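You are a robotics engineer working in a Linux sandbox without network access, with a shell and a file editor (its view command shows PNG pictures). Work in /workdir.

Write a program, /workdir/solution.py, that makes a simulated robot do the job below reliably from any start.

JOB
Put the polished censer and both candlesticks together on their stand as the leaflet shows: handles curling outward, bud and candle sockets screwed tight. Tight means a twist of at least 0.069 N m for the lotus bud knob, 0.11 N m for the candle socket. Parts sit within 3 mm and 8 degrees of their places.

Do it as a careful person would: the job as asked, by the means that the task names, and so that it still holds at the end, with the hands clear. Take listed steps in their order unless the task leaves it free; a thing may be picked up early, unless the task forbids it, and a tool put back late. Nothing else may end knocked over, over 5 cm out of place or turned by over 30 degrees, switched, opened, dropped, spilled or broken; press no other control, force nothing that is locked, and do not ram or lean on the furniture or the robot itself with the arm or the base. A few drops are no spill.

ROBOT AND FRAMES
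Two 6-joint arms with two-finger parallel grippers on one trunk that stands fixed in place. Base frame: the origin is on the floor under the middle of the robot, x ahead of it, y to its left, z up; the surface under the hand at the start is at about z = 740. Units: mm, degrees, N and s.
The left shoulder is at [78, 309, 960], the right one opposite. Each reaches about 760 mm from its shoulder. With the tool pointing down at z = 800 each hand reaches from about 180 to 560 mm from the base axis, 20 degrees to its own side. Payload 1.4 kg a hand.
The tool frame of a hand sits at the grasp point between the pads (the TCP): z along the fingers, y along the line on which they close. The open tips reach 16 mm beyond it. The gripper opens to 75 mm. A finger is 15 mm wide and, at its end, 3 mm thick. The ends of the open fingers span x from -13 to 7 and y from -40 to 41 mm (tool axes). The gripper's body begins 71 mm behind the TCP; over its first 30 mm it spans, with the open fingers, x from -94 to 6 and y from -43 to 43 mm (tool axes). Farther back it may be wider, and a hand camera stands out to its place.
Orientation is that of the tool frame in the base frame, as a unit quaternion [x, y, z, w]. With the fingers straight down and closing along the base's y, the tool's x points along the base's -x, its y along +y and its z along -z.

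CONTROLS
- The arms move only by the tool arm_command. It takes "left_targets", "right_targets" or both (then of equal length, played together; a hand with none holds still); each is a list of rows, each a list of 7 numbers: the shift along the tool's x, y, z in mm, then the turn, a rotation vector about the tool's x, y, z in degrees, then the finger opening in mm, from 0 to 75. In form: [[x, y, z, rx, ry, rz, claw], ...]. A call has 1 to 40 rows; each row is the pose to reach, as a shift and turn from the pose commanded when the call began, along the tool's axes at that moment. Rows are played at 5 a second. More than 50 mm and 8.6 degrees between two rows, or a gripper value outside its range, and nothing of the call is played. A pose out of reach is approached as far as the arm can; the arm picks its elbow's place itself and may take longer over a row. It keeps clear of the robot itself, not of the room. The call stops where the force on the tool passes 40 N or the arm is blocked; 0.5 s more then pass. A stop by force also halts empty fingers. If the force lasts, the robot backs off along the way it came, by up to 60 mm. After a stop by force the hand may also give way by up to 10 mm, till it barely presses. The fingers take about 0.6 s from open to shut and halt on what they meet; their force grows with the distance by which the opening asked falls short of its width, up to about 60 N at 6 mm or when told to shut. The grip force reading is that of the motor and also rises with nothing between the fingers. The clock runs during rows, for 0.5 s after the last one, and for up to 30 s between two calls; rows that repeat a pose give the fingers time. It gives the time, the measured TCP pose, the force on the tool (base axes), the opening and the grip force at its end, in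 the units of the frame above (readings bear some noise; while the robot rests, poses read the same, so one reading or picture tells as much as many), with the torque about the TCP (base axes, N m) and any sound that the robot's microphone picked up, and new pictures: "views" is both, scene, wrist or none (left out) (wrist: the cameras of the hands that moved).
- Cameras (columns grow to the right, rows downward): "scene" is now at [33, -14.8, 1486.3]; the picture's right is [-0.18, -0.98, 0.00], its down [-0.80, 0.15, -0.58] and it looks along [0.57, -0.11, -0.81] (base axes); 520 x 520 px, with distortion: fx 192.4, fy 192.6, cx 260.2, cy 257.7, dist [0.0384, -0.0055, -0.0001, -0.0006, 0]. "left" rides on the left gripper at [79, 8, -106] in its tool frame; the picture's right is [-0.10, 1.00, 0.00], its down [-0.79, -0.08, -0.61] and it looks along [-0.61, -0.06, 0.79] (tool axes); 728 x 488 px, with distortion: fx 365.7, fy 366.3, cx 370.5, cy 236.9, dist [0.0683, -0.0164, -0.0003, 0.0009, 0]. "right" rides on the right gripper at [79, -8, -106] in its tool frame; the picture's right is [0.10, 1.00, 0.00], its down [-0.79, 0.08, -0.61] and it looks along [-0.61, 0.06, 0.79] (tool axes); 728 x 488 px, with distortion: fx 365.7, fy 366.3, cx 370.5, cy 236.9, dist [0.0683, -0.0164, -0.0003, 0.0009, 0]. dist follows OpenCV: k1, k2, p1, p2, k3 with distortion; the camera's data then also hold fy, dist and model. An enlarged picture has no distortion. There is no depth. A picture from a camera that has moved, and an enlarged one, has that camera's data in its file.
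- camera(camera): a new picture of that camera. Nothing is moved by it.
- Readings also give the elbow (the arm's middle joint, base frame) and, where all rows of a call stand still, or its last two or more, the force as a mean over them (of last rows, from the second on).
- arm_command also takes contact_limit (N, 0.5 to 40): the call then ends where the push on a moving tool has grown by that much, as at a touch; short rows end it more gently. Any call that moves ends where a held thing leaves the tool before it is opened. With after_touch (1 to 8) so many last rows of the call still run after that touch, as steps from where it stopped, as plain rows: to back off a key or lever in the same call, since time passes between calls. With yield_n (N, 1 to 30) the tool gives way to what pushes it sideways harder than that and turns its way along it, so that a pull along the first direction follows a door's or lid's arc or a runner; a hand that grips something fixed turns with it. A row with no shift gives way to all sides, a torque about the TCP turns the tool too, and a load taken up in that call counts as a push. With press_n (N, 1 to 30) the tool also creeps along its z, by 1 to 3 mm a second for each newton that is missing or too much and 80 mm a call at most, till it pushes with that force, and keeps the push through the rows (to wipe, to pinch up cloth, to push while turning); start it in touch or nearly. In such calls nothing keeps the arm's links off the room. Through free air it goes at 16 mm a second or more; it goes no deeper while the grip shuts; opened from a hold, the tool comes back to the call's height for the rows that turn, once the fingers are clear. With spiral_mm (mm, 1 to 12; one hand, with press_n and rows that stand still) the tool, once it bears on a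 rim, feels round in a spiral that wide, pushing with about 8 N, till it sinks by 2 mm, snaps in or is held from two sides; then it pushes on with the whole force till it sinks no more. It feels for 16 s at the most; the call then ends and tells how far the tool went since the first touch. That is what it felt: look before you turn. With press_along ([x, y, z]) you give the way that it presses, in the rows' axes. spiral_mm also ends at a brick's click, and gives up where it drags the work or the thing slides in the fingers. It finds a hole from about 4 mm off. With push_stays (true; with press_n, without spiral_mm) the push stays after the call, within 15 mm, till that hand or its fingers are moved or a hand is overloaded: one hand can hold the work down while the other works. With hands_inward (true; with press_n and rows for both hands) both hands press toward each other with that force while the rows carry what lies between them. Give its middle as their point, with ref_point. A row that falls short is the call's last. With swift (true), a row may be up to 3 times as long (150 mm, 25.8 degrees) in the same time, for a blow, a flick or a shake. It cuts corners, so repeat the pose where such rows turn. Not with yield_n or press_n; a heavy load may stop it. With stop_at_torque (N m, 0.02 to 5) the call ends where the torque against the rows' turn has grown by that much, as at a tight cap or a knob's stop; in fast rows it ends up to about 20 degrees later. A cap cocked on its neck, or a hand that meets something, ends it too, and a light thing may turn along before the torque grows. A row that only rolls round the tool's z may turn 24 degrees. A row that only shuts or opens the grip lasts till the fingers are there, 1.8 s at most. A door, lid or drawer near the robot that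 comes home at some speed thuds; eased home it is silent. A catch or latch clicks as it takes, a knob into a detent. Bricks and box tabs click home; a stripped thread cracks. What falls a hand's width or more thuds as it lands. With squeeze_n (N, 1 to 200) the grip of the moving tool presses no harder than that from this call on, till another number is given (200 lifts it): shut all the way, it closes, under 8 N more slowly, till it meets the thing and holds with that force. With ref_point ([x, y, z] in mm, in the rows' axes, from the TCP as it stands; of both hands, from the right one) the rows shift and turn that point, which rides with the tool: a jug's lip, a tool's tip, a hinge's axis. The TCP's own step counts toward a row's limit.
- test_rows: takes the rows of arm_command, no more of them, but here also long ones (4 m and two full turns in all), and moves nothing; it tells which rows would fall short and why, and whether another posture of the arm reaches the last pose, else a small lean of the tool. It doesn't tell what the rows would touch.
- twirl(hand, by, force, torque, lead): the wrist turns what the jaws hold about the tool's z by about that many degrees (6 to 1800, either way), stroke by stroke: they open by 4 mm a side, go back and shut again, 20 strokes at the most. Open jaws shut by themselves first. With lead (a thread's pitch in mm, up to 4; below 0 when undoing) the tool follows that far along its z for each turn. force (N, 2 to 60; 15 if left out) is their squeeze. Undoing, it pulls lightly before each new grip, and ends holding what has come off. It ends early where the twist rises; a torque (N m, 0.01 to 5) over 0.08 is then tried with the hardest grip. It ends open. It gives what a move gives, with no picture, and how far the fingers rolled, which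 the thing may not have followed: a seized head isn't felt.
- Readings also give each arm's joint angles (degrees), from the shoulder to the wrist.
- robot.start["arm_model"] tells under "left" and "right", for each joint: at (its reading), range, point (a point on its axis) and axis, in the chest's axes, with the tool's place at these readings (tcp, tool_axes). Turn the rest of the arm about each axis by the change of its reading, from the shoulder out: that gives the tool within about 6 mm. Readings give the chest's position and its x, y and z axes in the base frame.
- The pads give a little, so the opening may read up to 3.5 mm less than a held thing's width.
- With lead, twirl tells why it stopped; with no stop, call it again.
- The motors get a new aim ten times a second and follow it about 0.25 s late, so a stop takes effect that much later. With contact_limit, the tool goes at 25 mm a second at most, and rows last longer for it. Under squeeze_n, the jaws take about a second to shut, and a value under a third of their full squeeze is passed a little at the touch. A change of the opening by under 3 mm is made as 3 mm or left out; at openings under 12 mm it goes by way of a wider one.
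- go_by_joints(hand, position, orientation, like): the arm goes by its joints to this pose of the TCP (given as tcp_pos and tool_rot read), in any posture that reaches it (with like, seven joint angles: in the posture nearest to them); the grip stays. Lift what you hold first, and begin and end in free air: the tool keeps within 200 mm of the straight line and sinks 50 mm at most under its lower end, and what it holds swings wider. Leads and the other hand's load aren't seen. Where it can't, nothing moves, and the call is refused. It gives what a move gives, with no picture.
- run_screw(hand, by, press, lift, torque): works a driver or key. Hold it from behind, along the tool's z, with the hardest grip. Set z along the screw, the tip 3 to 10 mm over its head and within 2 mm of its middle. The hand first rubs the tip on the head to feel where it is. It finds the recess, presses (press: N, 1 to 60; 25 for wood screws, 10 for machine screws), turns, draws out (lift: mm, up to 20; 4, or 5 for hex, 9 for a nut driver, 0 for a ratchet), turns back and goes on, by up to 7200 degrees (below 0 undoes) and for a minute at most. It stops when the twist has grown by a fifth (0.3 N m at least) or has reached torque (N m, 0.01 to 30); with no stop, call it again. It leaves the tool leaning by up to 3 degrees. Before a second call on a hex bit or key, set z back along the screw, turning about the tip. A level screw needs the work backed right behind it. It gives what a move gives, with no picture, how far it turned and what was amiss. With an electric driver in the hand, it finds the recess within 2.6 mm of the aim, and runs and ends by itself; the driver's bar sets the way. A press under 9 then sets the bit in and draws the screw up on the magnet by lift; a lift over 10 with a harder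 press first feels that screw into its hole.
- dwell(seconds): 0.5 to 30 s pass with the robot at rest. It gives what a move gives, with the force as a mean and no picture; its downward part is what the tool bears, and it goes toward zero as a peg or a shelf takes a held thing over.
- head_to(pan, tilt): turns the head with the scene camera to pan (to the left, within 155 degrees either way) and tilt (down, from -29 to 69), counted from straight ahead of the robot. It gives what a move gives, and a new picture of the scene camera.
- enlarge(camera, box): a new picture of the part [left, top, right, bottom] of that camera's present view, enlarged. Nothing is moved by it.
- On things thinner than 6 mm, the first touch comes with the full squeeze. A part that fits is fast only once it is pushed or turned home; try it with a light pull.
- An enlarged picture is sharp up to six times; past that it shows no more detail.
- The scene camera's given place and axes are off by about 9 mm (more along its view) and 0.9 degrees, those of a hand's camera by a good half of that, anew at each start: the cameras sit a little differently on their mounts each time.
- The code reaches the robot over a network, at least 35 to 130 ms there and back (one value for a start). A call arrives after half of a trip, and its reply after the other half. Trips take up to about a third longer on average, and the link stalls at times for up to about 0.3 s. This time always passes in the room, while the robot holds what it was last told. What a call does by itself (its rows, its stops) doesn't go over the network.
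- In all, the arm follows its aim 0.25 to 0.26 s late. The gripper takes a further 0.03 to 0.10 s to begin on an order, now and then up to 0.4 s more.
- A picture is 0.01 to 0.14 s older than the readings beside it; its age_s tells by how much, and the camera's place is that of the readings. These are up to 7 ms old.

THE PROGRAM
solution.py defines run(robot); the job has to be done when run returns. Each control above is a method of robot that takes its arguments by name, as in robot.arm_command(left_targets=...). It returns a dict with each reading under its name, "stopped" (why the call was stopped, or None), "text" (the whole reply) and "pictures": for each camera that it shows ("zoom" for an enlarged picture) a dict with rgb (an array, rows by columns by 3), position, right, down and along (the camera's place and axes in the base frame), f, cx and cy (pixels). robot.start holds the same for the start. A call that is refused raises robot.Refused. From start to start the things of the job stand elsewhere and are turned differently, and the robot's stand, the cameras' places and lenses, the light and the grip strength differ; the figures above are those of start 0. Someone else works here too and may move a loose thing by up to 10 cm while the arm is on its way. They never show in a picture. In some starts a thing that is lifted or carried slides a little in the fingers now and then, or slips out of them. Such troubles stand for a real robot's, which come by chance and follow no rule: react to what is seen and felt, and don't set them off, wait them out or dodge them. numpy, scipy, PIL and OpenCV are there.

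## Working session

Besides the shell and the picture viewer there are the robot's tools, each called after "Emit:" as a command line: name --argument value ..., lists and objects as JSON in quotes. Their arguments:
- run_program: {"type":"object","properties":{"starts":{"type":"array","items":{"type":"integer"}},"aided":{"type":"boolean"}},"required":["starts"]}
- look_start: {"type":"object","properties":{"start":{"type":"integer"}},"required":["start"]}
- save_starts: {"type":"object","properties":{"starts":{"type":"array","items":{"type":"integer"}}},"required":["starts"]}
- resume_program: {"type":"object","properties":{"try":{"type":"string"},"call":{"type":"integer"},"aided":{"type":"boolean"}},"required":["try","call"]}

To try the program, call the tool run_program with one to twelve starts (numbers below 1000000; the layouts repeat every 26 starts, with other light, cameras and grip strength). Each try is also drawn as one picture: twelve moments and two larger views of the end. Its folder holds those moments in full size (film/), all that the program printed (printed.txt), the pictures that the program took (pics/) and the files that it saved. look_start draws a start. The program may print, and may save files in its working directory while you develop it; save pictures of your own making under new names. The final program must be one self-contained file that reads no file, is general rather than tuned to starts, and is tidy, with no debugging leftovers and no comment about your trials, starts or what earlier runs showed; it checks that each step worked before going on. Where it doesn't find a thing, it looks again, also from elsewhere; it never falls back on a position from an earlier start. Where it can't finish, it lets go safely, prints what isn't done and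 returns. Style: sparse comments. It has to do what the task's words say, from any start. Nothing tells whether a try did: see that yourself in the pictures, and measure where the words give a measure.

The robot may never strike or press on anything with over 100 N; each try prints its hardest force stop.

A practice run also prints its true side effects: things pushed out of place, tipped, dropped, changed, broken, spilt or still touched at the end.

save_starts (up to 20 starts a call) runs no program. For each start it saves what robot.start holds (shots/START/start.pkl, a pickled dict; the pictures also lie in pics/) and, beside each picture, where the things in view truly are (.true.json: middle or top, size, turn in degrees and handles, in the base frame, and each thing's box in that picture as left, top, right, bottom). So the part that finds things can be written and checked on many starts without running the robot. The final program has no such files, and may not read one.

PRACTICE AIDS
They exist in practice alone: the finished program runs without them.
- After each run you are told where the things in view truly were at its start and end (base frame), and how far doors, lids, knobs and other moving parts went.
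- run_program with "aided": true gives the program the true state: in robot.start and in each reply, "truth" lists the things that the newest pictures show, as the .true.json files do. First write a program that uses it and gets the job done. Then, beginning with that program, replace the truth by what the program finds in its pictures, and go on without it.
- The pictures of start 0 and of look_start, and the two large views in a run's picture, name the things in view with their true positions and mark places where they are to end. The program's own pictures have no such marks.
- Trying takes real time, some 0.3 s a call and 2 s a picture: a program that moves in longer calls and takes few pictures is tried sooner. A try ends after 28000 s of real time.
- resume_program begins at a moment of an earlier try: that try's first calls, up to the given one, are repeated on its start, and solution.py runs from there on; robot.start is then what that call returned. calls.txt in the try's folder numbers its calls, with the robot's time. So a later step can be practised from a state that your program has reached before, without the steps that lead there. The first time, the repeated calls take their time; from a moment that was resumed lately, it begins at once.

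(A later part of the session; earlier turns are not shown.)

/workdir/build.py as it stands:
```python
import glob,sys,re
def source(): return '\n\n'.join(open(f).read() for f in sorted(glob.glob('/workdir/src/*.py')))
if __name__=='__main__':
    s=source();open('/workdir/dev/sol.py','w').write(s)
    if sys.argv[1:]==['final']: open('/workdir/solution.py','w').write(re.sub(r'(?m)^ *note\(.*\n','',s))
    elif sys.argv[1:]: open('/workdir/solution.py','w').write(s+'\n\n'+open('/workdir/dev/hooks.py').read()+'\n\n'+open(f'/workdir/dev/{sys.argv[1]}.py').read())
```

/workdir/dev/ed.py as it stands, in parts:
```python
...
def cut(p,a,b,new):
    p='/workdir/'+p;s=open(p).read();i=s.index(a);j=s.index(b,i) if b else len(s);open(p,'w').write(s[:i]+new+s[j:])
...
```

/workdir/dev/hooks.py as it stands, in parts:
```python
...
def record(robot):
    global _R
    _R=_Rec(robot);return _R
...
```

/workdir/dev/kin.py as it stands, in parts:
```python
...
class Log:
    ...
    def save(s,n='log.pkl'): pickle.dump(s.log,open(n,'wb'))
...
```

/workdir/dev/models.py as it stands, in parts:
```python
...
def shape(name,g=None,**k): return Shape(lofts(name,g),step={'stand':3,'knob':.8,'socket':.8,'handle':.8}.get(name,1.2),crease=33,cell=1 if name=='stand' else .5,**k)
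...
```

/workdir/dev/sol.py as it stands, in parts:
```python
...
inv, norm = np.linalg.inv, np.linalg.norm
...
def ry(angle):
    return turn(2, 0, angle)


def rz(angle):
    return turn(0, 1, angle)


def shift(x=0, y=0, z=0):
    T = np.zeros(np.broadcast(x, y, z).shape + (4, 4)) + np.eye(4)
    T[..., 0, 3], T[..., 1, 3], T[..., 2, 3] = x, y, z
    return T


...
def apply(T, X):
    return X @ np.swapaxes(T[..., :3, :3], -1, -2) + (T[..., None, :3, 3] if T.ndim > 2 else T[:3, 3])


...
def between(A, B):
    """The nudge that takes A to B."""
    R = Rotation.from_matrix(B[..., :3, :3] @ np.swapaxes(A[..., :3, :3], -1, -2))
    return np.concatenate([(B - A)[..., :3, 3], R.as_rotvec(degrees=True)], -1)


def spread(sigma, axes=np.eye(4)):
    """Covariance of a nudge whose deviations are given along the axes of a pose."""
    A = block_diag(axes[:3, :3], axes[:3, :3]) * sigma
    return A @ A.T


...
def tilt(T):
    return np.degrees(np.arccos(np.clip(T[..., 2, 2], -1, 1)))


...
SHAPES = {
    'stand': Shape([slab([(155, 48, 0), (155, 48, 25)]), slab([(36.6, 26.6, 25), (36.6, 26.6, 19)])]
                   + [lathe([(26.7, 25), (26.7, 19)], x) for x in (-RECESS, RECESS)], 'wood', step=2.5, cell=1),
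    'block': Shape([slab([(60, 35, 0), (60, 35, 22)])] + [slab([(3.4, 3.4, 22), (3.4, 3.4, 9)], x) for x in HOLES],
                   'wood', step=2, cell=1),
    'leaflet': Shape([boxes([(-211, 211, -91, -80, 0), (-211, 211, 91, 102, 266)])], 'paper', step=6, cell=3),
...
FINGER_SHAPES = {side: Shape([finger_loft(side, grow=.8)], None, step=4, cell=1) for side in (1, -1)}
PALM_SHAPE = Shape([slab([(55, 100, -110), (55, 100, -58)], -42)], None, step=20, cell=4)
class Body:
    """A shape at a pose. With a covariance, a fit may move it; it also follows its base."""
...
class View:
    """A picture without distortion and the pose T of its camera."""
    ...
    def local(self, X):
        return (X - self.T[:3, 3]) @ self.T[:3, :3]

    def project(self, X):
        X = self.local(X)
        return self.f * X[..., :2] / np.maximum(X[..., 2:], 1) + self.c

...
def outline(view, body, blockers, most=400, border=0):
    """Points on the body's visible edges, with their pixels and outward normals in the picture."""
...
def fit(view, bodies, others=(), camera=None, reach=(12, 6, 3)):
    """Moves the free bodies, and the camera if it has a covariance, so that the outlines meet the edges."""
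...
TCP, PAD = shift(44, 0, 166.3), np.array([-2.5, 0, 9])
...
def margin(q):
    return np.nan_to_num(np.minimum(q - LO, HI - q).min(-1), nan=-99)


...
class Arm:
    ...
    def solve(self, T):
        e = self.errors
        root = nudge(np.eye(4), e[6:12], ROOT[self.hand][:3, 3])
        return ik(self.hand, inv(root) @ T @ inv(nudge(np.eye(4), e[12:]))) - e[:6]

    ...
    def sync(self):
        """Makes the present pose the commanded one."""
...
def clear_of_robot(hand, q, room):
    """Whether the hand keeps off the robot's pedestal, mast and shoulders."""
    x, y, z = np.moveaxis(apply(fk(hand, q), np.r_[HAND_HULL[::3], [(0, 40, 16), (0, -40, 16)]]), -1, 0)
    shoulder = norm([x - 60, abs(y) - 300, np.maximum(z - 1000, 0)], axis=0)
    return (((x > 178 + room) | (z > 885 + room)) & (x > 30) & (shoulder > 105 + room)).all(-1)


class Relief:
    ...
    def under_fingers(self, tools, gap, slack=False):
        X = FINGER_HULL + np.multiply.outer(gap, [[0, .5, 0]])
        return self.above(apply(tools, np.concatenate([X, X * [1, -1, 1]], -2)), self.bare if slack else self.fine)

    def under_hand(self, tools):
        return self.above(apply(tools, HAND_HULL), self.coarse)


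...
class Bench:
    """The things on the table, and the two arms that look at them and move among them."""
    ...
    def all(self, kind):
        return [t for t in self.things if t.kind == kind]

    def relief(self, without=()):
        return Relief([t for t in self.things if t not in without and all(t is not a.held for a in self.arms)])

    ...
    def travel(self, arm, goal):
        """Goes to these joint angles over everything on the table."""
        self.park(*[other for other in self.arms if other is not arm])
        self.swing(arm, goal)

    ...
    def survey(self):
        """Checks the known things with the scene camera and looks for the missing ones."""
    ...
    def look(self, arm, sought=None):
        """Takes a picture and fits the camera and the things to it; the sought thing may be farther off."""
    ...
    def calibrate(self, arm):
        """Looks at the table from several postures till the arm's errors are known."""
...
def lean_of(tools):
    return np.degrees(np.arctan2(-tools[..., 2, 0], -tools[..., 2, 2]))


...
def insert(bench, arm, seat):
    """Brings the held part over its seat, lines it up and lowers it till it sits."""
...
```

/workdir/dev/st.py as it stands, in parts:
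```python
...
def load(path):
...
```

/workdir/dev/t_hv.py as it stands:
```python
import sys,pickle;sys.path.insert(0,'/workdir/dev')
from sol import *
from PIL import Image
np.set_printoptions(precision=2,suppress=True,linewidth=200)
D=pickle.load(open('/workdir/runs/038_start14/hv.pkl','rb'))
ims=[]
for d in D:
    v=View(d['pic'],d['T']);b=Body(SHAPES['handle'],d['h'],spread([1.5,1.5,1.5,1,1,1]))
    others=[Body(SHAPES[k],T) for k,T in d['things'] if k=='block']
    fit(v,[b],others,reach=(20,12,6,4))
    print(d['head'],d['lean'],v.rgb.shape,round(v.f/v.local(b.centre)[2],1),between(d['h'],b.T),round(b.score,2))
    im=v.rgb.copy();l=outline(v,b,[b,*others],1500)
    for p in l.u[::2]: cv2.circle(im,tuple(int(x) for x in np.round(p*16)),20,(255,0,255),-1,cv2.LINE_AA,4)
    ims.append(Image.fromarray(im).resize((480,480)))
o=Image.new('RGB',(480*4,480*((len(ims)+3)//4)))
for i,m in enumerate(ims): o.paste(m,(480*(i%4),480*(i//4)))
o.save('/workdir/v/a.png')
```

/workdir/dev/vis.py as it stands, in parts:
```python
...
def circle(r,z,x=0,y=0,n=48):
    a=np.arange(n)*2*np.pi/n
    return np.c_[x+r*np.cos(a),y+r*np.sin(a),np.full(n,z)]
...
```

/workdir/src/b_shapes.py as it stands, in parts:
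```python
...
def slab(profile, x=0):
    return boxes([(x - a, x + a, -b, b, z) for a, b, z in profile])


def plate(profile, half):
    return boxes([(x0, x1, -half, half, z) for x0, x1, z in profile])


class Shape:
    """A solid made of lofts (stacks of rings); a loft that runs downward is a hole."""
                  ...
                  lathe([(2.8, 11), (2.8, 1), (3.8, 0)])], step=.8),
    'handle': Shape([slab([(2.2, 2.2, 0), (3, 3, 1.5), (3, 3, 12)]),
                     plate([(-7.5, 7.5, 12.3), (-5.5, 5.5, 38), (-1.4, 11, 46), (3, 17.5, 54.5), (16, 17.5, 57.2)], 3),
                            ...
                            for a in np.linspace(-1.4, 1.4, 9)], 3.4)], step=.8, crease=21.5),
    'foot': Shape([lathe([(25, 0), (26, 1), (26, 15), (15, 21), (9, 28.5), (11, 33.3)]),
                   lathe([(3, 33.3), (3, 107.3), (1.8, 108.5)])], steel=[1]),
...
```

View /workdir/v/a.png

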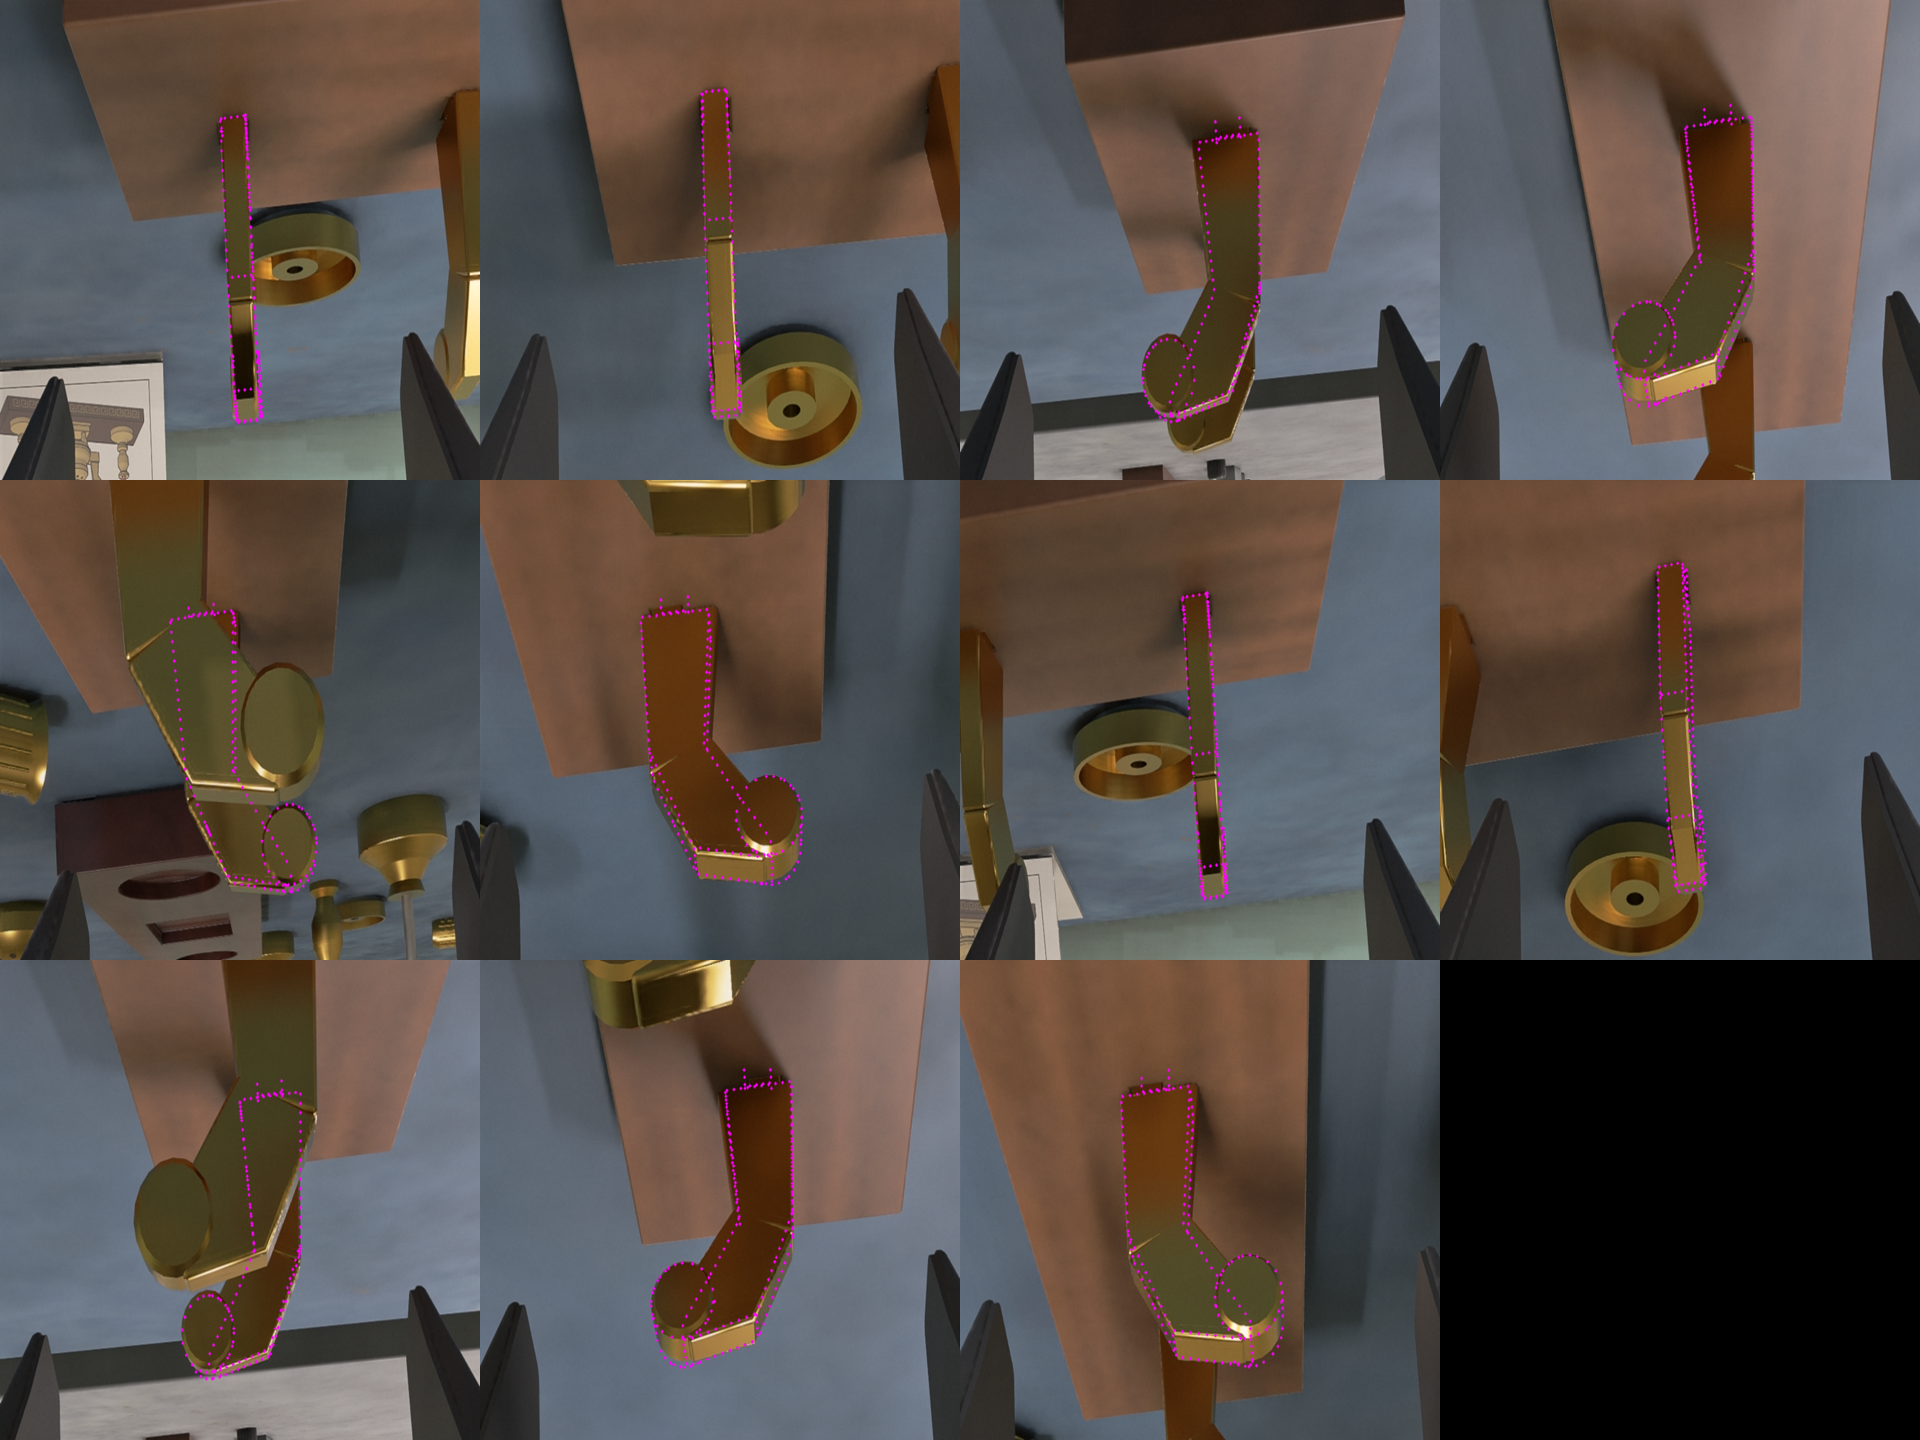

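```bash
cd /workdir; cat > dev/t_hv2.py <<'E'
import sys,pickle;sys.path.insert(0,'/workdir/dev')
from sol import *
from PIL import Image
D=pickle.load(open('/workdir/runs/038_start14/hv.pkl','rb'))
ims=[];S=12
for i in (2,3,5,9,10):
    d=D[i];v=View(d['pic'],d['T'])
    blk=[Body(SHAPES[k],T) for k,T in d['things'] if k=='block']
    side=np.sign(apply(inv(d['h']),v.T[:3,3])[1])
    x,z=np.meshgrid(np.arange(-10,26,1/S),np.arange(62,8,-1/S))
    u=v.project(apply(d['h'],np.stack([x,x*0+3*side,z],-1).reshape(-1,3))).reshape(*x.shape,2).astype(np.float32)
    im=cv2.remap(v.rgb,u[...,0],u[...,1],cv2.INTER_CUBIC)
    im=(255*(im/255)**.6).astype(np.uint8)
    for gx in range(-10,26,5):
        for gz in range(10,62,5):
            cv2.circle(im,(int((gx+10)*S),int((62-gz)*S)),3 if gx%10==0 and gz%10==0 else 1,(0,255,255),-1)
    ims.append(im)
Image.fromarray(np.hstack(ims[:1]+ims[1:4])).save('/workdir/v/a.png')
E
python dev/t_hv2.py
```

```text
(no output)
```

View /workdir/v/a.png

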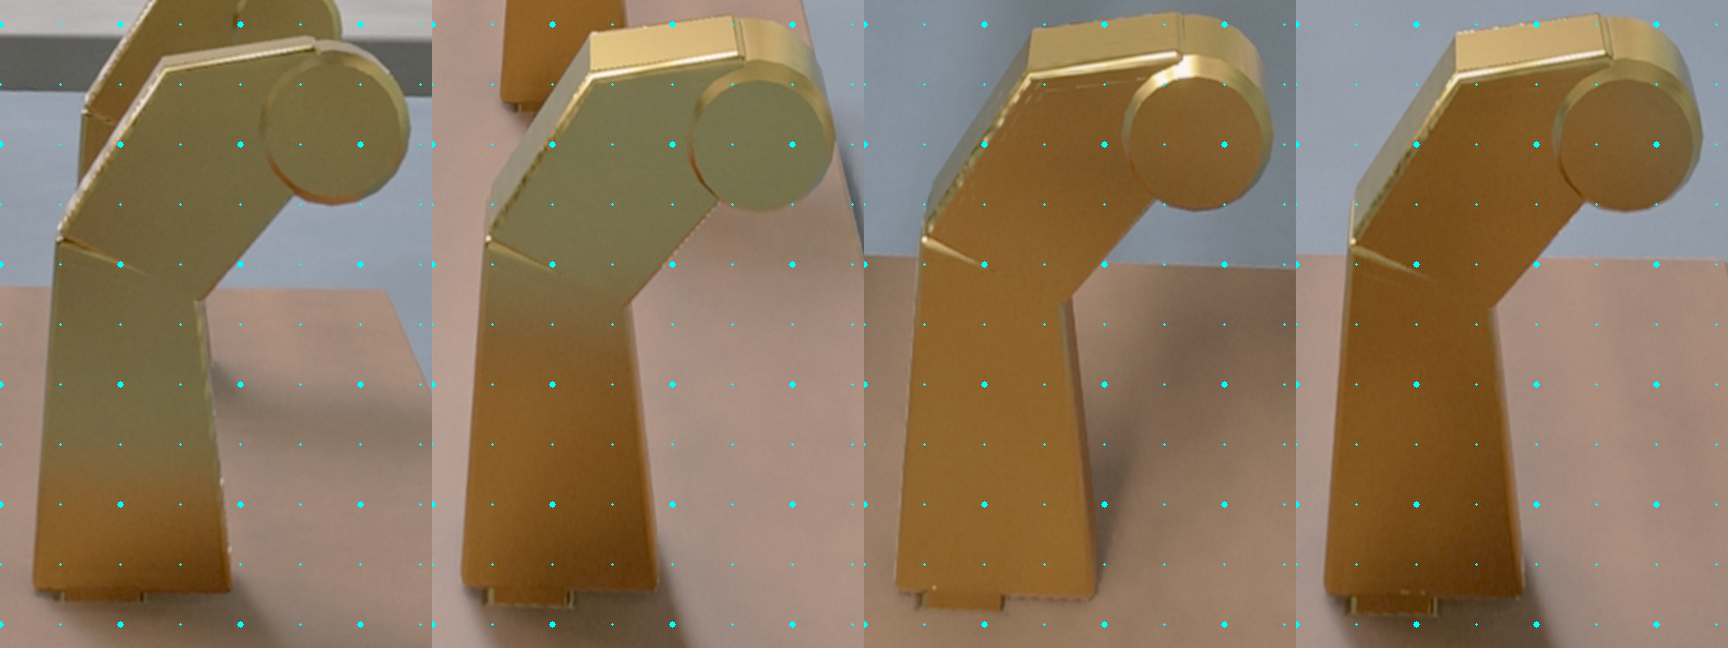

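```bash
cd /workdir; python - <<'E'
import sys;sys.path.insert(0,'dev')
from ed import *
cut(S,"    'handle': Shape([slab([(2.2","    'foot': Shape(","""    'handle': Shape([slab([(2.3, 2.3, 0), (3.2, 3.2, 1.5), (3.2, 3.2, 12.9)]),
                     plate([(-5.5, 10.5, 12.9), (-3.9, 8.1, 36.5), (-3.5, 12.9, 42), (-1.6, 15.6, 45.1), (.3, 13.4, 48.2),
                            (1.9, 12.8, 50.8), (3.7, 13.5, 53.7), (5.1, 15.5, 56), (17.5, 17.7, 57.4)], 3.2),
                     plate([(19.2 - 6.4 * np.cos(a), 19.2 + 6.4 * np.cos(a), 50.8 + 6.4 * np.sin(a))
                            for a in np.linspace(-1.4, 1.4, 9)], 3.4)], step=.8, crease=21.5),
""")
E
cat dev/ed.py; grep -n -A7 "'handle': Shape" src/b_shapes.py; python build.py; sed -i 's/b=Body(SHAPES\[.handle.\],d\[.h.\],/b=Body(SHAPES["handle"],d["h"]@shift(-1.9),/' dev/t_hv.py; python dev/t_hv.py
```

```text
def sub(p,old,new):
    p='/workdir/'+p;s=open(p).read();assert s.count(old)==1,(p,old,s.count(old));open(p,'w').write(s.replace(old,new))
def cut(p,a,b,new):
    p='/workdir/'+p;s=open(p).read();i=s.index(a);j=s.index(b,i) if b else len(s);open(p,'w').write(s[:i]+new+s[j:])
A,S,V,D,W,P,J,H=['src/'+f+'.py' for f in 'a_base b_shapes c_vision d_arm e_world f_plan g_job h_run'.split()];K='dev/hooks.py'
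117:    'handle': Shape([slab([(2.3, 2.3, 0), (3.2, 3.2, 1.5), (3.2, 3.2, 12.9)]),
118-                     plate([(-5.5, 10.5, 12.9), (-3.9, 8.1, 36.5), (-3.5, 12.9, 42), (-1.6, 15.6, 45.1), (.3, 13.4, 48.2),
119-                            (1.9, 12.8, 50.8), (3.7, 13.5, 53.7), (5.1, 15.5, 56), (17.5, 17.7, 57.4)], 3.2),
120-                     plate([(19.2 - 6.4 * np.cos(a), 19.2 + 6.4 * np.cos(a), 50.8 + 6.4 * np.sin(a))
121-                            for a in np.linspace(-1.4, 1.4, 9)], 3.4)], step=.8, crease=21.5),
122-    'foot': Shape([lathe([(25, 0), (26, 1), (26, 15), (15, 21), (9, 28.5), (11, 33.3)]),
123-                   lathe([(3, 33.3), (3, 107.3), (1.8, 108.5)])], steel=[1]),
124-    'stem': Shape([lathe([(11.5, 0), (11.5, 4), (7, 8), (7.5, 13), (12, 21), (12, 34), (7.5, 42), (7, 47), (11.5, 51),
0 45 (485, 728, 3) 5.8 [-0.89 -0.42  0.57  0.   -0.42 -1.1 ] 0.51
0 20 (485, 728, 3) 6.1 [-0.18  0.25 -0.6   0.47  0.39 -0.3 ] 0.51
90 45 (485, 728, 3) 6.1 [-1.81 -1.56  0.95 -0.09  0.47  0.34] 0.56
90 20 (485, 728, 3) 7.0 [-1.94 -1.58  0.48 -0.7  -0.14  0.73] 0.44
270 45 (485, 728, 3) 6.3 [-1.   -0.96 -0.09  0.79 -0.15 -0.29] 0.39
270 20 (485, 728, 3) 7.1 [-2.29 -0.17 -0.33  0.62  0.88 -0.78] 0.46
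0 45 (485, 728, 3) 5.8 [-0.7  -0.13  0.09 -1.17 -0.67  0.68] 0.5
0 20 (485, 728, 3) 6.1 [-0.56 -0.02 -1.44  0.31  0.27 -0.35] 0.5
90 45 (485, 728, 3) 6.1 [-2.25 -0.09  0.21 -0.44  0.96  0.22] 0.38
90 20 (485, 728, 3) 6.9 [-2.19 -0.29 -0.25 -0.58  0.62  1.41] 0.45
270 20 (485, 728, 3) 7.3 [-1.99  1.09  0.44  0.55  0.57 -1.36] 0.47
```

```bash
cd /workdir; cat > dev/t_held.py <<'E'
import sys,pickle,glob;sys.path.insert(0,'/workdir/dev')
from sol import *
from PIL import Image
np.set_printoptions(precision=1,suppress=True,linewidth=200)
def loadv(f):
    d=pickle.load(open(f,'rb'));v=View(dict(rgb=d['rgb'],f=d['f'],cx=d['c'][0],cy=d['c'][1]),d['T'])
    T=d['tool'];others=[Body(SHAPES[k],X) for k,X in d['things']]+[Body(PALM_SHAPE,T)]+[Body(S,T@shift(y=s*d['gap']/2)) for s,S in FINGER_SHAPES.items()]
    return d,v,others
if __name__=='__main__':
  ims=[];first=None
  for f in sorted(glob.glob('/workdir/runs/037_start12/held*.pkl')):
    d,v,others=loadv(f);n=int(f[-8:-4])
    if d['kind']!='handle': continue
    if n in(535,795,884): first=d['grip']@shift(-1.9)
    if n not in (535,538,540,545,559,635,637,653,686,795,798,800,807,821,850,884,887,889,903,926): continue
    tool=d['tool'];pivot=np.eye(6);pivot[:3,3:]=np.radians(np.cross(apply(tool,first[:3,3])-apply(tool,PAD),np.eye(3)))
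    res=[]
    for sig in ((.9,.4,.9,1,1.5,1),(2.5,.4,2.5,1.5,6,1.5)):
        b=Body(SHAPES['handle'],tool@first,pivot@spread(sig,tool)@pivot.T)
        fit(v,[b],others,reach=np.array([14,8,4,2,1])*(v.f/v.local(b.centre)[2]/2.6)**.5+1)
        res.append(f'{b.seen:4.0f} {b.score:.2f} {between(first,inv(tool)@b.T)}')
        if sig[0]<1: keep=b
    print(n,'lean %.0f'%lean_of(tool),*res)
    if n in(535,538,637,795,798,807,884,903):
        k=4;u=v.project(keep.centre);x0,y0=int(u[0]-40),int(u[1]-105)
        im=cv2.resize(v.rgb[y0:y0+200,x0:x0+60],None,fx=k,fy=k,interpolation=cv2.INTER_CUBIC);im=(255*(im/255)**.7).astype(np.uint8)
        for p in outline(v,keep,[keep,*others],1500).u: cv2.circle(im,tuple(int(x) for x in np.round(((p-(x0,y0)+.5)*k-.5)*16)),14,(255,0,255),-1,cv2.LINE_AA,4)
        ims.append(im)
  Image.fromarray(np.hstack(ims)).save('/workdir/v/a.png')
E
python dev/t_held.py
```

```text
535 lean 10  208 0.69 [-0.1 -0.2 -0.4  0.2  0.5  0. ]  221 0.69 [-0.  -0.2 -0.4  0.2  0.7  0.2]
538 lean 10  208 0.52 [-0.1 -0.3 -0.3  0.3  0.2 -0.1]  243 0.59 [ 0.  -0.3 -0.5  0.1  0.6  0.1]
540 lean 9   70 0.55 [-0.3 -0.2 -0.3  0.1  0.1 -0. ]   71 0.57 [-0.7 -0.3 -0.1  0.3 -0.  -0.1]
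545 lean 10   88 0.45 [-0.3  0.2 -0.3 -0.2  0.   0.1]   96 0.44 [-0.7  0.2 -0.1 -0.3 -0.2  0.1]
559 lean 18   59 0.58 [-0.3  0.  -0.4 -0.   0.1  0. ]   58 0.60 [-0.6  0.  -0.3 -0.  -0.   0. ]
635 lean 19  201 0.66 [-0.2 -0.4 -0.3  0.4  0.4 -0.1]  230 0.73 [-0.3 -0.6  0.1  1.   1.  -0.3]
637 lean 15  208 0.68 [ 0.1 -0.4 -0.5  0.3  0.7 -0.1]  257 0.72 [ 0.3 -0.6 -0.5  1.   1.2 -0.5]
653 lean 16  206 0.67 [-0.1 -0.5 -0.5  0.5  0.5 -0.1]  244 0.70 [-0.  -0.7 -0.4  1.1  1.  -0.5]
686 lean 15  206 0.63 [-0.1 -0.5 -0.5  0.5  0.5 -0.2]  211 0.66 [-0.1 -0.6 -0.5  1.   0.9 -0.6]
795 lean 14  235 0.64 [-1.  -0.3 -0.2  0.4 -0.7 -0. ]  223 0.71 [-1.2 -0.4 -0.3  0.5  0.7  0. ]
798 lean 14  233 0.47 [-0.9 -0.7 -0.1  0.6 -1.  -0.3]  240 0.52 [-1.  -0.9 -1.2  0.9 -0.2 -0.5]
800 lean 22   46 0.37 [-0.4 -0.  -0.6  0.   0.2 -0. ]   53 0.49 [-0.2  0.  -0.8 -0.   0.9  0. ]
807 lean 22   50 0.26 [-0.4 -0.  -0.4  0.  -0.  -0. ]   52 0.36 [-0.  -0.  -0.9  0.   0.9 -0. ]
821 lean 12   53 0.26 [-0.2 -0.  -0.1  0.  -0.2 -0. ]   53 0.46 [-0.  0. -1. -0.  1.  0.]
850 lean 10   56 0.24 [-0.1 -0.  -0.1  0.  -0.1 -0. ]   56 0.46 [-0.   0.  -1.  -0.   1.5  0. ]
884 lean 9  232 0.70 [-0.5 -0.3 -0.6  0.1  0.2  0.2]  200 0.71 [-0.4 -0.3 -0.7  0.5  0.3  0. ]
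887 lean 11  200 0.53 [-0.6 -0.3 -0.4  0.3  0.1 -0.1]  199 0.56 [-0.9 -0.5 -0.1  0.7  0.3 -0.2]
889 lean 11   88 0.64 [-0.2  0.  -0.5 -0.1  0.5  0.1]   85 0.68 [ 0.5  0.1 -0.5 -0.2  1.8  0.2]
903 lean 19   88 0.68 [-0.7 -0.  -0.7  0.  -0.3  0. ]   94 0.73 [-1.3 -0.  -0.8  0.1 -1.3  0. ]
926 lean 20   54 0.54 [-0.1  0.  -0.4  0.   0.6 -0. ]   71 0.70 [ 0.5  0.  -0.6 -0.   1.8  0.2]
```

View /workdir/v/a.png

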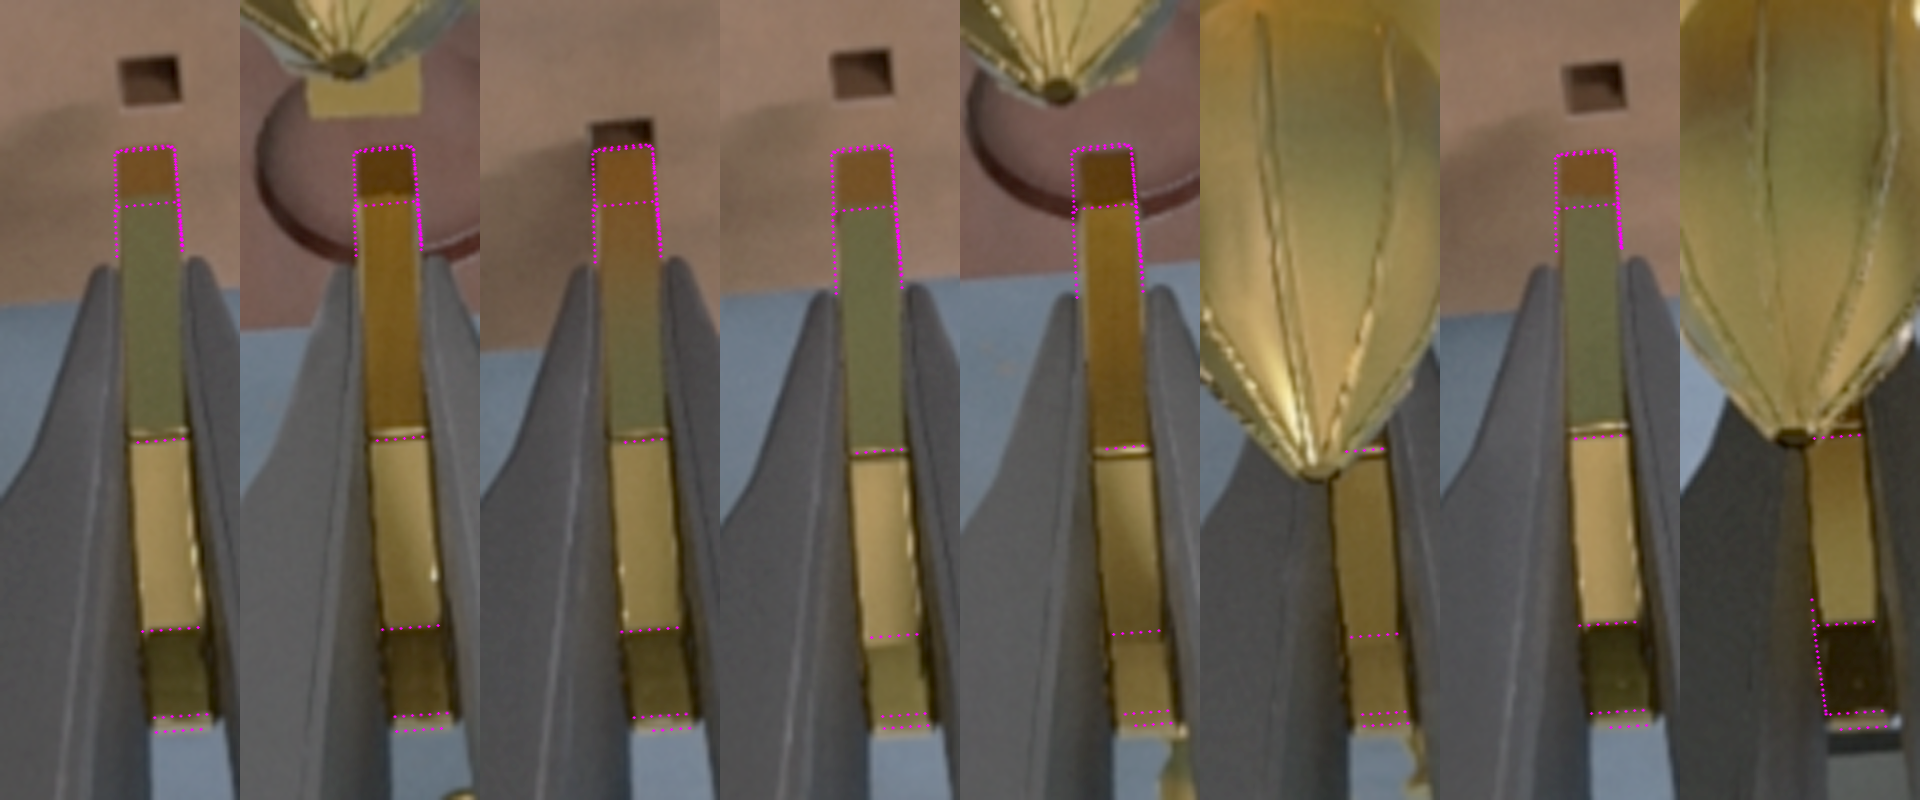

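```bash
cd /workdir; for r in 033_start11 034_start11 034_start14 025_start14; do echo == $r; grep -E 'picked|held ' runs/$r/log.txt | awk '/picked/{k=0; printf "\n%s ", $0 ~ /./ ? $5 : ""; next} k++<3 {sub(/.*gap/,"gap"); printf "| %s", substr($0,1,52)}' | cut -c1-190; echo; done
```

```text
== 033_start11

[ | gap 54.8 d [-0.62  0.03 -0.36  0.1  -0.47 -0.02]
[ | gap 51.3 d [ 0.48 -0.07 -0.69  0.37  0.2   0.42]
[-0.9 | gap 47.6 d [-0.73 -0.02 -0.09  0.4  -1.32  0.29]| gap 47.6 d [ 0.08 -0.04 -0.08  0.06  0.11 -0.05]| gap 47.6 d [-0.09 -0.01  0.06  0.03 -0.04 -0.03]
[ | gap 52.8 d [-2.59 -0.65  0.05  0.5  -0.06 -0.17]| gap 52.8 d [ 0.17  0.11 -0.01 -0.01  0.2   0.13]| gap 52.8 d [ 0.08  0.01  0.08 -0.    0.11  0.02]
[ | gap 54.8 d [-0.61  0.03  0.38  0.2  -0.36 -0.05]| gap 54.8 d [ 0.16  0.06 -0.04 -0.07  0.26  0.02]| gap 54.8 d [ 0.02  0.02 -0.2  -0.09 -0.13  0.03]
[-2.09 | gap 30.2 d [ 0.31 -0.02 -0.41 -0.04 -0.22  0.11]
[ | gap 19.4 d [ 0.42 -0.01  0.02  0.01 -0.99  0.01]
[ 
[ | gap 19.7 d [ 0.6  -0.01 -1.7  -0.03  3.58 -0.01]| [297 425s] TROUBLE the right arm stopped: stopped in
[-0.18 | gap 19.7 d [ 0.25 -0.12  0.09  0.06 -0.76  0.01]
[-0.61 | gap 19.7 d [-0.73  0.13  0.12  0.09 -1.68 -0.01]| gap 19.7 d [-0.08  0.05  0.1   0.02 -0.45 -0.01]| gap 19.7 d [-0.02  0.01  0.07  0.02 -0.19 -0.01]

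== 034_start11

lid 
lid | gap 54.8 d [-0.57  0.04 -0.27 -0.08 -0.64  0.02]
stand | gap 51.3 d [ 2.14  0.15  3.44  0.17 11.76 -0.78]
plinth | gap 47.6 d [-0.16 -0.01 -0.52  0.25 -0.5  -0.02]| gap 47.6 d [ 0.03 -0.03 -0.03  0.06  0.09 -0.04]| gap 47.6 d [-0.13 -0.01  0.11  0.07 -0.07 -0.03]
bowl 
bowl | gap 53.1 d [-2.09 -0.21  0.02 -0.24  0.26 -0.56]| gap 53.1 d [ 0.24  0.16  0.11 -0.05  0.31  0.12]| gap 53.1 d [ 0.09 -0.1   0.05  0.1   0.12  0.05]
lid | gap 54.8 d [-0.39 -0.05 -0.45  0.29 -0.73 -0.06]| gap 54.8 d [ 0.28  0.06 -0.26 -0.04  0.28  0.01]| gap 54.8 d [ 0.24  0.06 -0.17 -0.14  0.3   0.04]
bud | gap 30.2 d [ 1.    0.   -2.12 -0.03  0.94  0.21]
bud | gap 19.4 d [ 3.86  0.02 -2.9  -0.    7.78 -0.  ]
bud | gap 19.7 d [ 2.17 -0.02 -3.49  0.01  7.94 -0.01]| gap 19.7 d [-0.16 -0.03 -0.06  0.   -0.19 -0.01]| gap 19.7 d [-0.04 -0.01 -0.03 -0.01 -0.14  0.  ]
bud | gap 19.7 d [-0.99 -0.06 -0.24 -0.04 -0.79  0.01]| gap 19.7 d [-0.08  0.06  0.03 -0.01 -0.35  0.  ]| gap 19.7 d [ 0.04  0.1   0.12  0.03 -0.4  -0.01]
handle | gap 5.2 d [ 1.59 -0.17 -0.09  0.42  1.97 -0.13]| [572 986s c103] TROUBLE the handle cannot be put the| gap 5.2 d [ 0.26 -0.01 -0.08  0.02  0.42  0.01]
handle | gap 5.2 d [ 1.27 -0.14 -0.2   0.37  2.08 -0.1 ]| [650 1075s c109] TROUBLE the handle cannot be put th| gap 5.2 d [ 2.3   0.03 -0.09 -0.01  4.39  0.12]
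handle | gap 5.2 d [ 1.51 -0.09  0.38  0.24  2.71 -0.17]| [875 1332s c126] TROUBLE the handle cannot be put th| gap 5.2 d [ 2.42  0.02  0.95 -0.06  4.66  0.04]

== 034_start14

plinth | gap 65.2 d [-0.71 -0.14  3.79  0.55 -3.28  0.5 ]| gap 65.2 d [ 0.4  -0.03 -0.07 -0.05  0.56  0.07]| gap 65.2 d [-0.22  0.01  0.15 -0.01 -0.16 -0.07]
bowl | gap 52.8 d [-2.66 -0.02 -0.86 -0.   -1.17  0.71]| gap 52.8 d [-0.15  0.17 -0.08 -0.1  -0.14  0.18]| gap 52.8 d [ 0.23 -0.01 -0.13 -0.01  0.17  0.02]
lid | gap 54.4 d [-0.75 -0.18 -0.62  0.3  -0.63 -0.09]| gap 54.4 d [ 0.37  0.11  0.04 -0.01  0.71  0.01]| gap 54.4 d [ 0.04  0.01 -0.03  0.    0.02  0.  ]
bud | gap 19.6 d [ 0.52 -0.1   0.13  0.   -1.18 -0.06]
bud 
bud | gap 19.6 d [ 0.21 -0.06 -1.54  0.03  3.57 -0.02]| gap 19.6 d [-0.   -0.02 -0.24  0.    0.65 -0.  ]| gap 19.6 d [ 0.14 -0.02 -0.12 -0.    0.53 -0.  ]
handle | gap 5.2 d [ 2.19  0.09 -2.18  0.25  4.51  0.1 ]| gap 5.2 d [ 0.06 -0.06 -0.2   0.11 -0.03 -0.03]| gap 5.2 d [ 0.15 -0.08 -0.07  0.1   0.16 -0.03]
handle | gap 5.0 d [-1.6   0.08 -0.01 -0.03 -1.74  0.11]| gap 5.0 d [-3.86 -0.21  2.12 -0.26 -2.08 -0.42]| gap 5.0 d [ 0.06 -0.1   0.    0.05  0.   -0.03]
handle | gap 5.6 d [-10.63  -0.03  -0.24   0.28 -11.21  -0.11| gap 5.6 d [-3.56 -0.03 -3.28  0.48 -8.21 -0.23]| gap 5.6 d [ 0.18  0.01  0.09  0.04  0.33 -0.01]

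== 025_start14

[-1.11 | gap 65.6 d [-0.94 -0.13  0.51  0.33 -1.86  0.01]| gap 65.6 d [ 0.48  0.06 -0.22 -0.14  0.59  0.05]| gap 65.6 d [ 0.01  0.01 -0.04 -0.    0.04 -0.08]
[ | gap 53.2 d [-0.64  0.02  0.04 -0.01  0.13  0.11]| gap 53.2 d [ 0.29 -0.01 -0.01  0.02  0.27  0.02]| gap 53.2 d [-0.05 -0.04  0.07  0.02 -0.04 -0.08]
[ | gap 54.6 d [-0.47 -0.17 -0.72  0.19 -0.32 -0.05]| gap 54.6 d [ 0.34  0.12  0.03 -0.05  0.61  0.01]| gap 54.6 d [ 0.06  0.02  0.02 -0.05  0.13  0.02]
[ | gap 5.0 d [-1.2  -0.1  -0.75  0.04 -0.56 -0.01]| gap 5.0 d [ 0.2  -0.08 -0.31  0.05  0.02 -0.01]| gap 5.0 d [ 0.1  -0.05 -0.32  0.03 -0.05 -0.  ]
[ | gap 5.2 d [-1.28 -0.05  0.56  0.06 -1.3  -0.02]| gap 5.2 d [ 0.13  0.11 -0.06 -0.11  0.18  0.07]| gap 5.2 d [ 0.17  0.09 -0.2  -0.07  0.11  0.05]
[-0.92 | gap 23.2 d [-0.71  0.01  0.38 -0.05 -0.74  0.03]| gap 23.2 d [-0.04  0.01  0.   -0.03  0.01  0.01]| gap 23.2 d [ 0.01 -0.   -0.08 -0.   -0.07  0.  ]
[ | gap 22.6 d [-0.26 -0.27 -0.74  0.22 -0.27 -0.1 ]| gap 22.6 d [ 0.07 -0.01  0.01  0.01  0.08 -0.01]| gap 22.6 d [ 0.    0.01 -0.02 -0.02 -0.01  0.  ]
[ | gap 53.6 d [-1.05 -0.09 -0.7  -0.1  -0.26  0.04]| gap 53.6 d [-0.04  0.02  0.    0.01 -0.03  0.  ]| gap 53.6 d [-0.    0.01  0.04 -0.01  0.01  0.  ]
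[-0.55 | gap 54.2 d [-0.32 -0.1   0.55  0.26 -0.13 -0.13]
[-0.97 | gap 53.6 d [-0.57 -0.13  0.23  0.67 -0.79 -0.1 ]| gap 53.6 d [-0.01 -0.02 -0.01  0.02 -0.08 -0.01]| gap 53.6 d [ 0.   -0.   -0.01  0.   -0.03 -0.  ]
```

```bash
cd /workdir; cat > dev/x6.py <<'E'
def run(robot):
    robot=record(robot);b=Bench(robot)
    for a in b.arms:a.sync()
    b.survey()
    for a in b.arms:b.calibrate(a)
    out=[];rel=b.relief()
    for kind in 'bud socket stem dish lid bowl foot plinth'.split():
      for h in b.all(kind):
        lying=tilt(h.T)>45;n=0
        for lean,far in ((-25,60),(-10,50),(40,50)) if lying else ((45,55),(35,60),(25,60)):
          best=None
          for arm in b.arms:
            for head in range(0,360,15):
                T=shift(*h.centre)@shift(z=12)@rz(head)@ry(180-lean)@shift(0,0,-far)
                q=arm.solve(T)
                if margin(q)>4 and clear_of_robot(arm.hand,q,10) and min(rel.under_fingers(T,75),rel.under_hand(T))>8:
                    c=abs(T[:3,0]@h.T[:3,2]) if lying else abs(T[:3,0]@h.T[:3,0]) if kind in('bowl','plinth') else -margin(q)
                    if best is None or c<best[0]: best=(c,arm,q)
          if best and n<(2 if lying else 1):
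                n+=1;_,arm,q=best
                b.travel(arm,q);v=b.look(arm)
                u=v.project(apply(h.T,h.shape.corners));c=(u.min(0)+u.max(0))/2;r=max(np.ptp(u,axis=0).max()/2+15,45)
                box=[int(max(c[0]-r,0)),int(max(c[1]-r,0)),int(min(c[0]+r,728)),int(min(c[1]+r,488))]
                p=robot.enlarge(camera=arm.hand,box=box)['pictures']['zoom']
                out.append(dict(pic=p,T=v.T,kind=kind,h=h.T,lean=lean))
    pickle.dump(out,open('hv.pkl','wb'))
E
python build.py x6
```

```text
(no output)
```

Emit:
run_program --starts '[14]' --aided true

```text
start 14: the program ran to its end; ended at 186 s after 111 calls; force stops 0; side effects: none; picture: runs/039_start14/film.png
truly, at the start (base frame, mm): altar stand middle [435.0, 0.0, 752.0], turned -90.0 degrees; censer plinth middle [315.0, 187.0, 751.0], turned -118.0 degrees; censer bowl middle [319.0, -317.0, 774.0], turned 103.0 degrees; censer lid middle [309.0, -20.0, 758.0], turned 90.0 degrees; censer handle middle [476.0, 372.0, 779.0], turned 3.0 degrees; candlestick foot middle [568.0, 75.0, 794.0], turned -42.0 degrees; candlestick stem middle [343.0, 403.0, 767.0], turned -77.0 degrees; wax dish middle [583.0, 345.0, 746.0], turned -66.0 degrees; censer handle middle [479.0, 316.0, 779.0], turned 3.0 degrees; candlestick foot middle [492.0, -247.0, 794.0], turned -56.0 degrees; candlestick stem middle [534.0, -65.0, 767.0], turned -85.0 degrees; wax dish middle [569.0, -147.0, 746.0], turned -91.0 degrees; lotus bud knob middle [426.0, -342.0, 750.0], turned -39.0 degrees; candle socket middle [393.0, 245.0, 751.0], turned 142.0 degrees; candle socket middle [688.0, -282.0, 751.0], turned -168.0 degrees; handle block middle [468.0, 344.0, 751.0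], turned -87.0 degrees
truly, at the end (base frame, mm): altar stand middle [435.0, 0.0, 752.0], turned -90.0 degrees; censer plinth middle [315.0, 187.0, 751.0], turned -118.0 degrees; censer bowl middle [319.0, -317.0, 774.0], turned 103.0 degrees; censer lid middle [309.0, -20.0, 758.0], turned 90.0 degrees; censer handle middle [476.0, 372.0, 779.0], turned 3.0 degrees; candlestick foot middle [568.0, 75.0, 794.0], turned -42.0 degrees; candlestick stem middle [343.0, 403.0, 767.0], turned -77.0 degrees; wax dish middle [583.0, 345.0, 746.0], turned -66.0 degrees; censer handle middle [479.0, 316.0, 779.0], turned 3.0 degrees; candlestick foot middle [492.0, -247.0, 794.0], turned -56.0 degrees; candlestick stem middle [534.0, -65.0, 767.0], turned -85.0 degrees; wax dish middle [612.0, -190.0, 746.0], turned -91.0 degrees; lotus bud knob middle [426.0, -342.0, 750.0], turned -39.0 degrees; candle socket middle [393.0, 245.0, 751.0], turned 142.0 degrees; candle socket middle [688.0, -282.0, 751.0], turned -168.0 degrees; handle block middle [468.0, 344.0, 751.0], turned -87.0 degrees
```

```bash
cd /workdir; cat > dev/t_hv3.py <<'E'
import sys,pickle;sys.path.insert(0,'/workdir/dev')
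from sol import *
from PIL import Image
np.set_printoptions(precision=2,suppress=True,linewidth=200)
D=pickle.load(open('/workdir/runs/039_start14/hv.pkl','rb'))
ims=[]
for d in D:
    v=View(d['pic'],d['T']);b=Body(SHAPES[d['kind']],d['h'],spread([1.5,1.5,1,.5,.5,1]))
    fit(v,[b],[],reach=(20,12,6,4))
    print(d['kind'],d['lean'],round(v.f/v.local(b.centre)[2],1),between(d['h'],b.T),round(b.score,2))
    im=(255*(v.rgb/255)**.7).astype(np.uint8);l=outline(v,b,[b],1500)
    for p in l.u[::2]: cv2.circle(im,tuple(int(x) for x in np.round(p*16)),22,(255,0,255),-1,cv2.LINE_AA,4)
    ims.append(Image.fromarray(im).crop((121,0,606,485)).resize((400,400)))
o=Image.new('RGB',(400*5,400*((len(ims)+4)//5)))
for i,m in enumerate(ims): o.paste(m,(400*(i%5),400*(i//5)))
o.save('/workdir/v/a.png')
E
python dev/t_hv3.py
```

```text
bud -25 10.3 [ 0.55  0.49 -0.16 -0.01 -0.02  0.77] 0.47
bud -10 10.7 [-0.26 -0.1   0.17 -0.11 -0.14  0.36] 0.53
socket 40 9.5 [ 0.2  -1.11  1.03 -0.   -0.04 -0.67] 0.15
socket -25 10.3 [-0.22 -0.13  1.62  0.72  0.7   0.19] 0.78
socket -10 10.1 [-0.38  0.22  1.25  0.18  0.19  0.17] 0.81
stem 45 6.5 [-0.56  0.5   0.45 -0.09 -0.24  0.18] 0.83
stem 45 6.5 [-0.32 -0.6   0.49  0.18 -0.02 -0.07] 0.85
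dish 45 6.9 [-0.52  0.02  0.4  -0.15 -0.17  0.01] 0.45
dish 45 6.9 [-0.09 -1.07  0.17 -0.07 -0.01 -0.02] 0.01
lid 45 7.0 [ 0.06 -0.14  0.17 -0.05  0.03  0.03] 0.7
bowl 45 4.7 [-0.53 -0.46 -0.05 -0.4   0.44  0.09] 0.54
foot 45 3.8 [-0.39  0.38  0.61 -0.07 -0.13  0.01] 0.75
foot 45 4.0 [-0.29 -0.1   0.42  0.17 -0.    0.09] 0.77
plinth 45 5.1 [ 0.44 -0.46  0.24  0.03 -0.15 -0.14] 0.66
```

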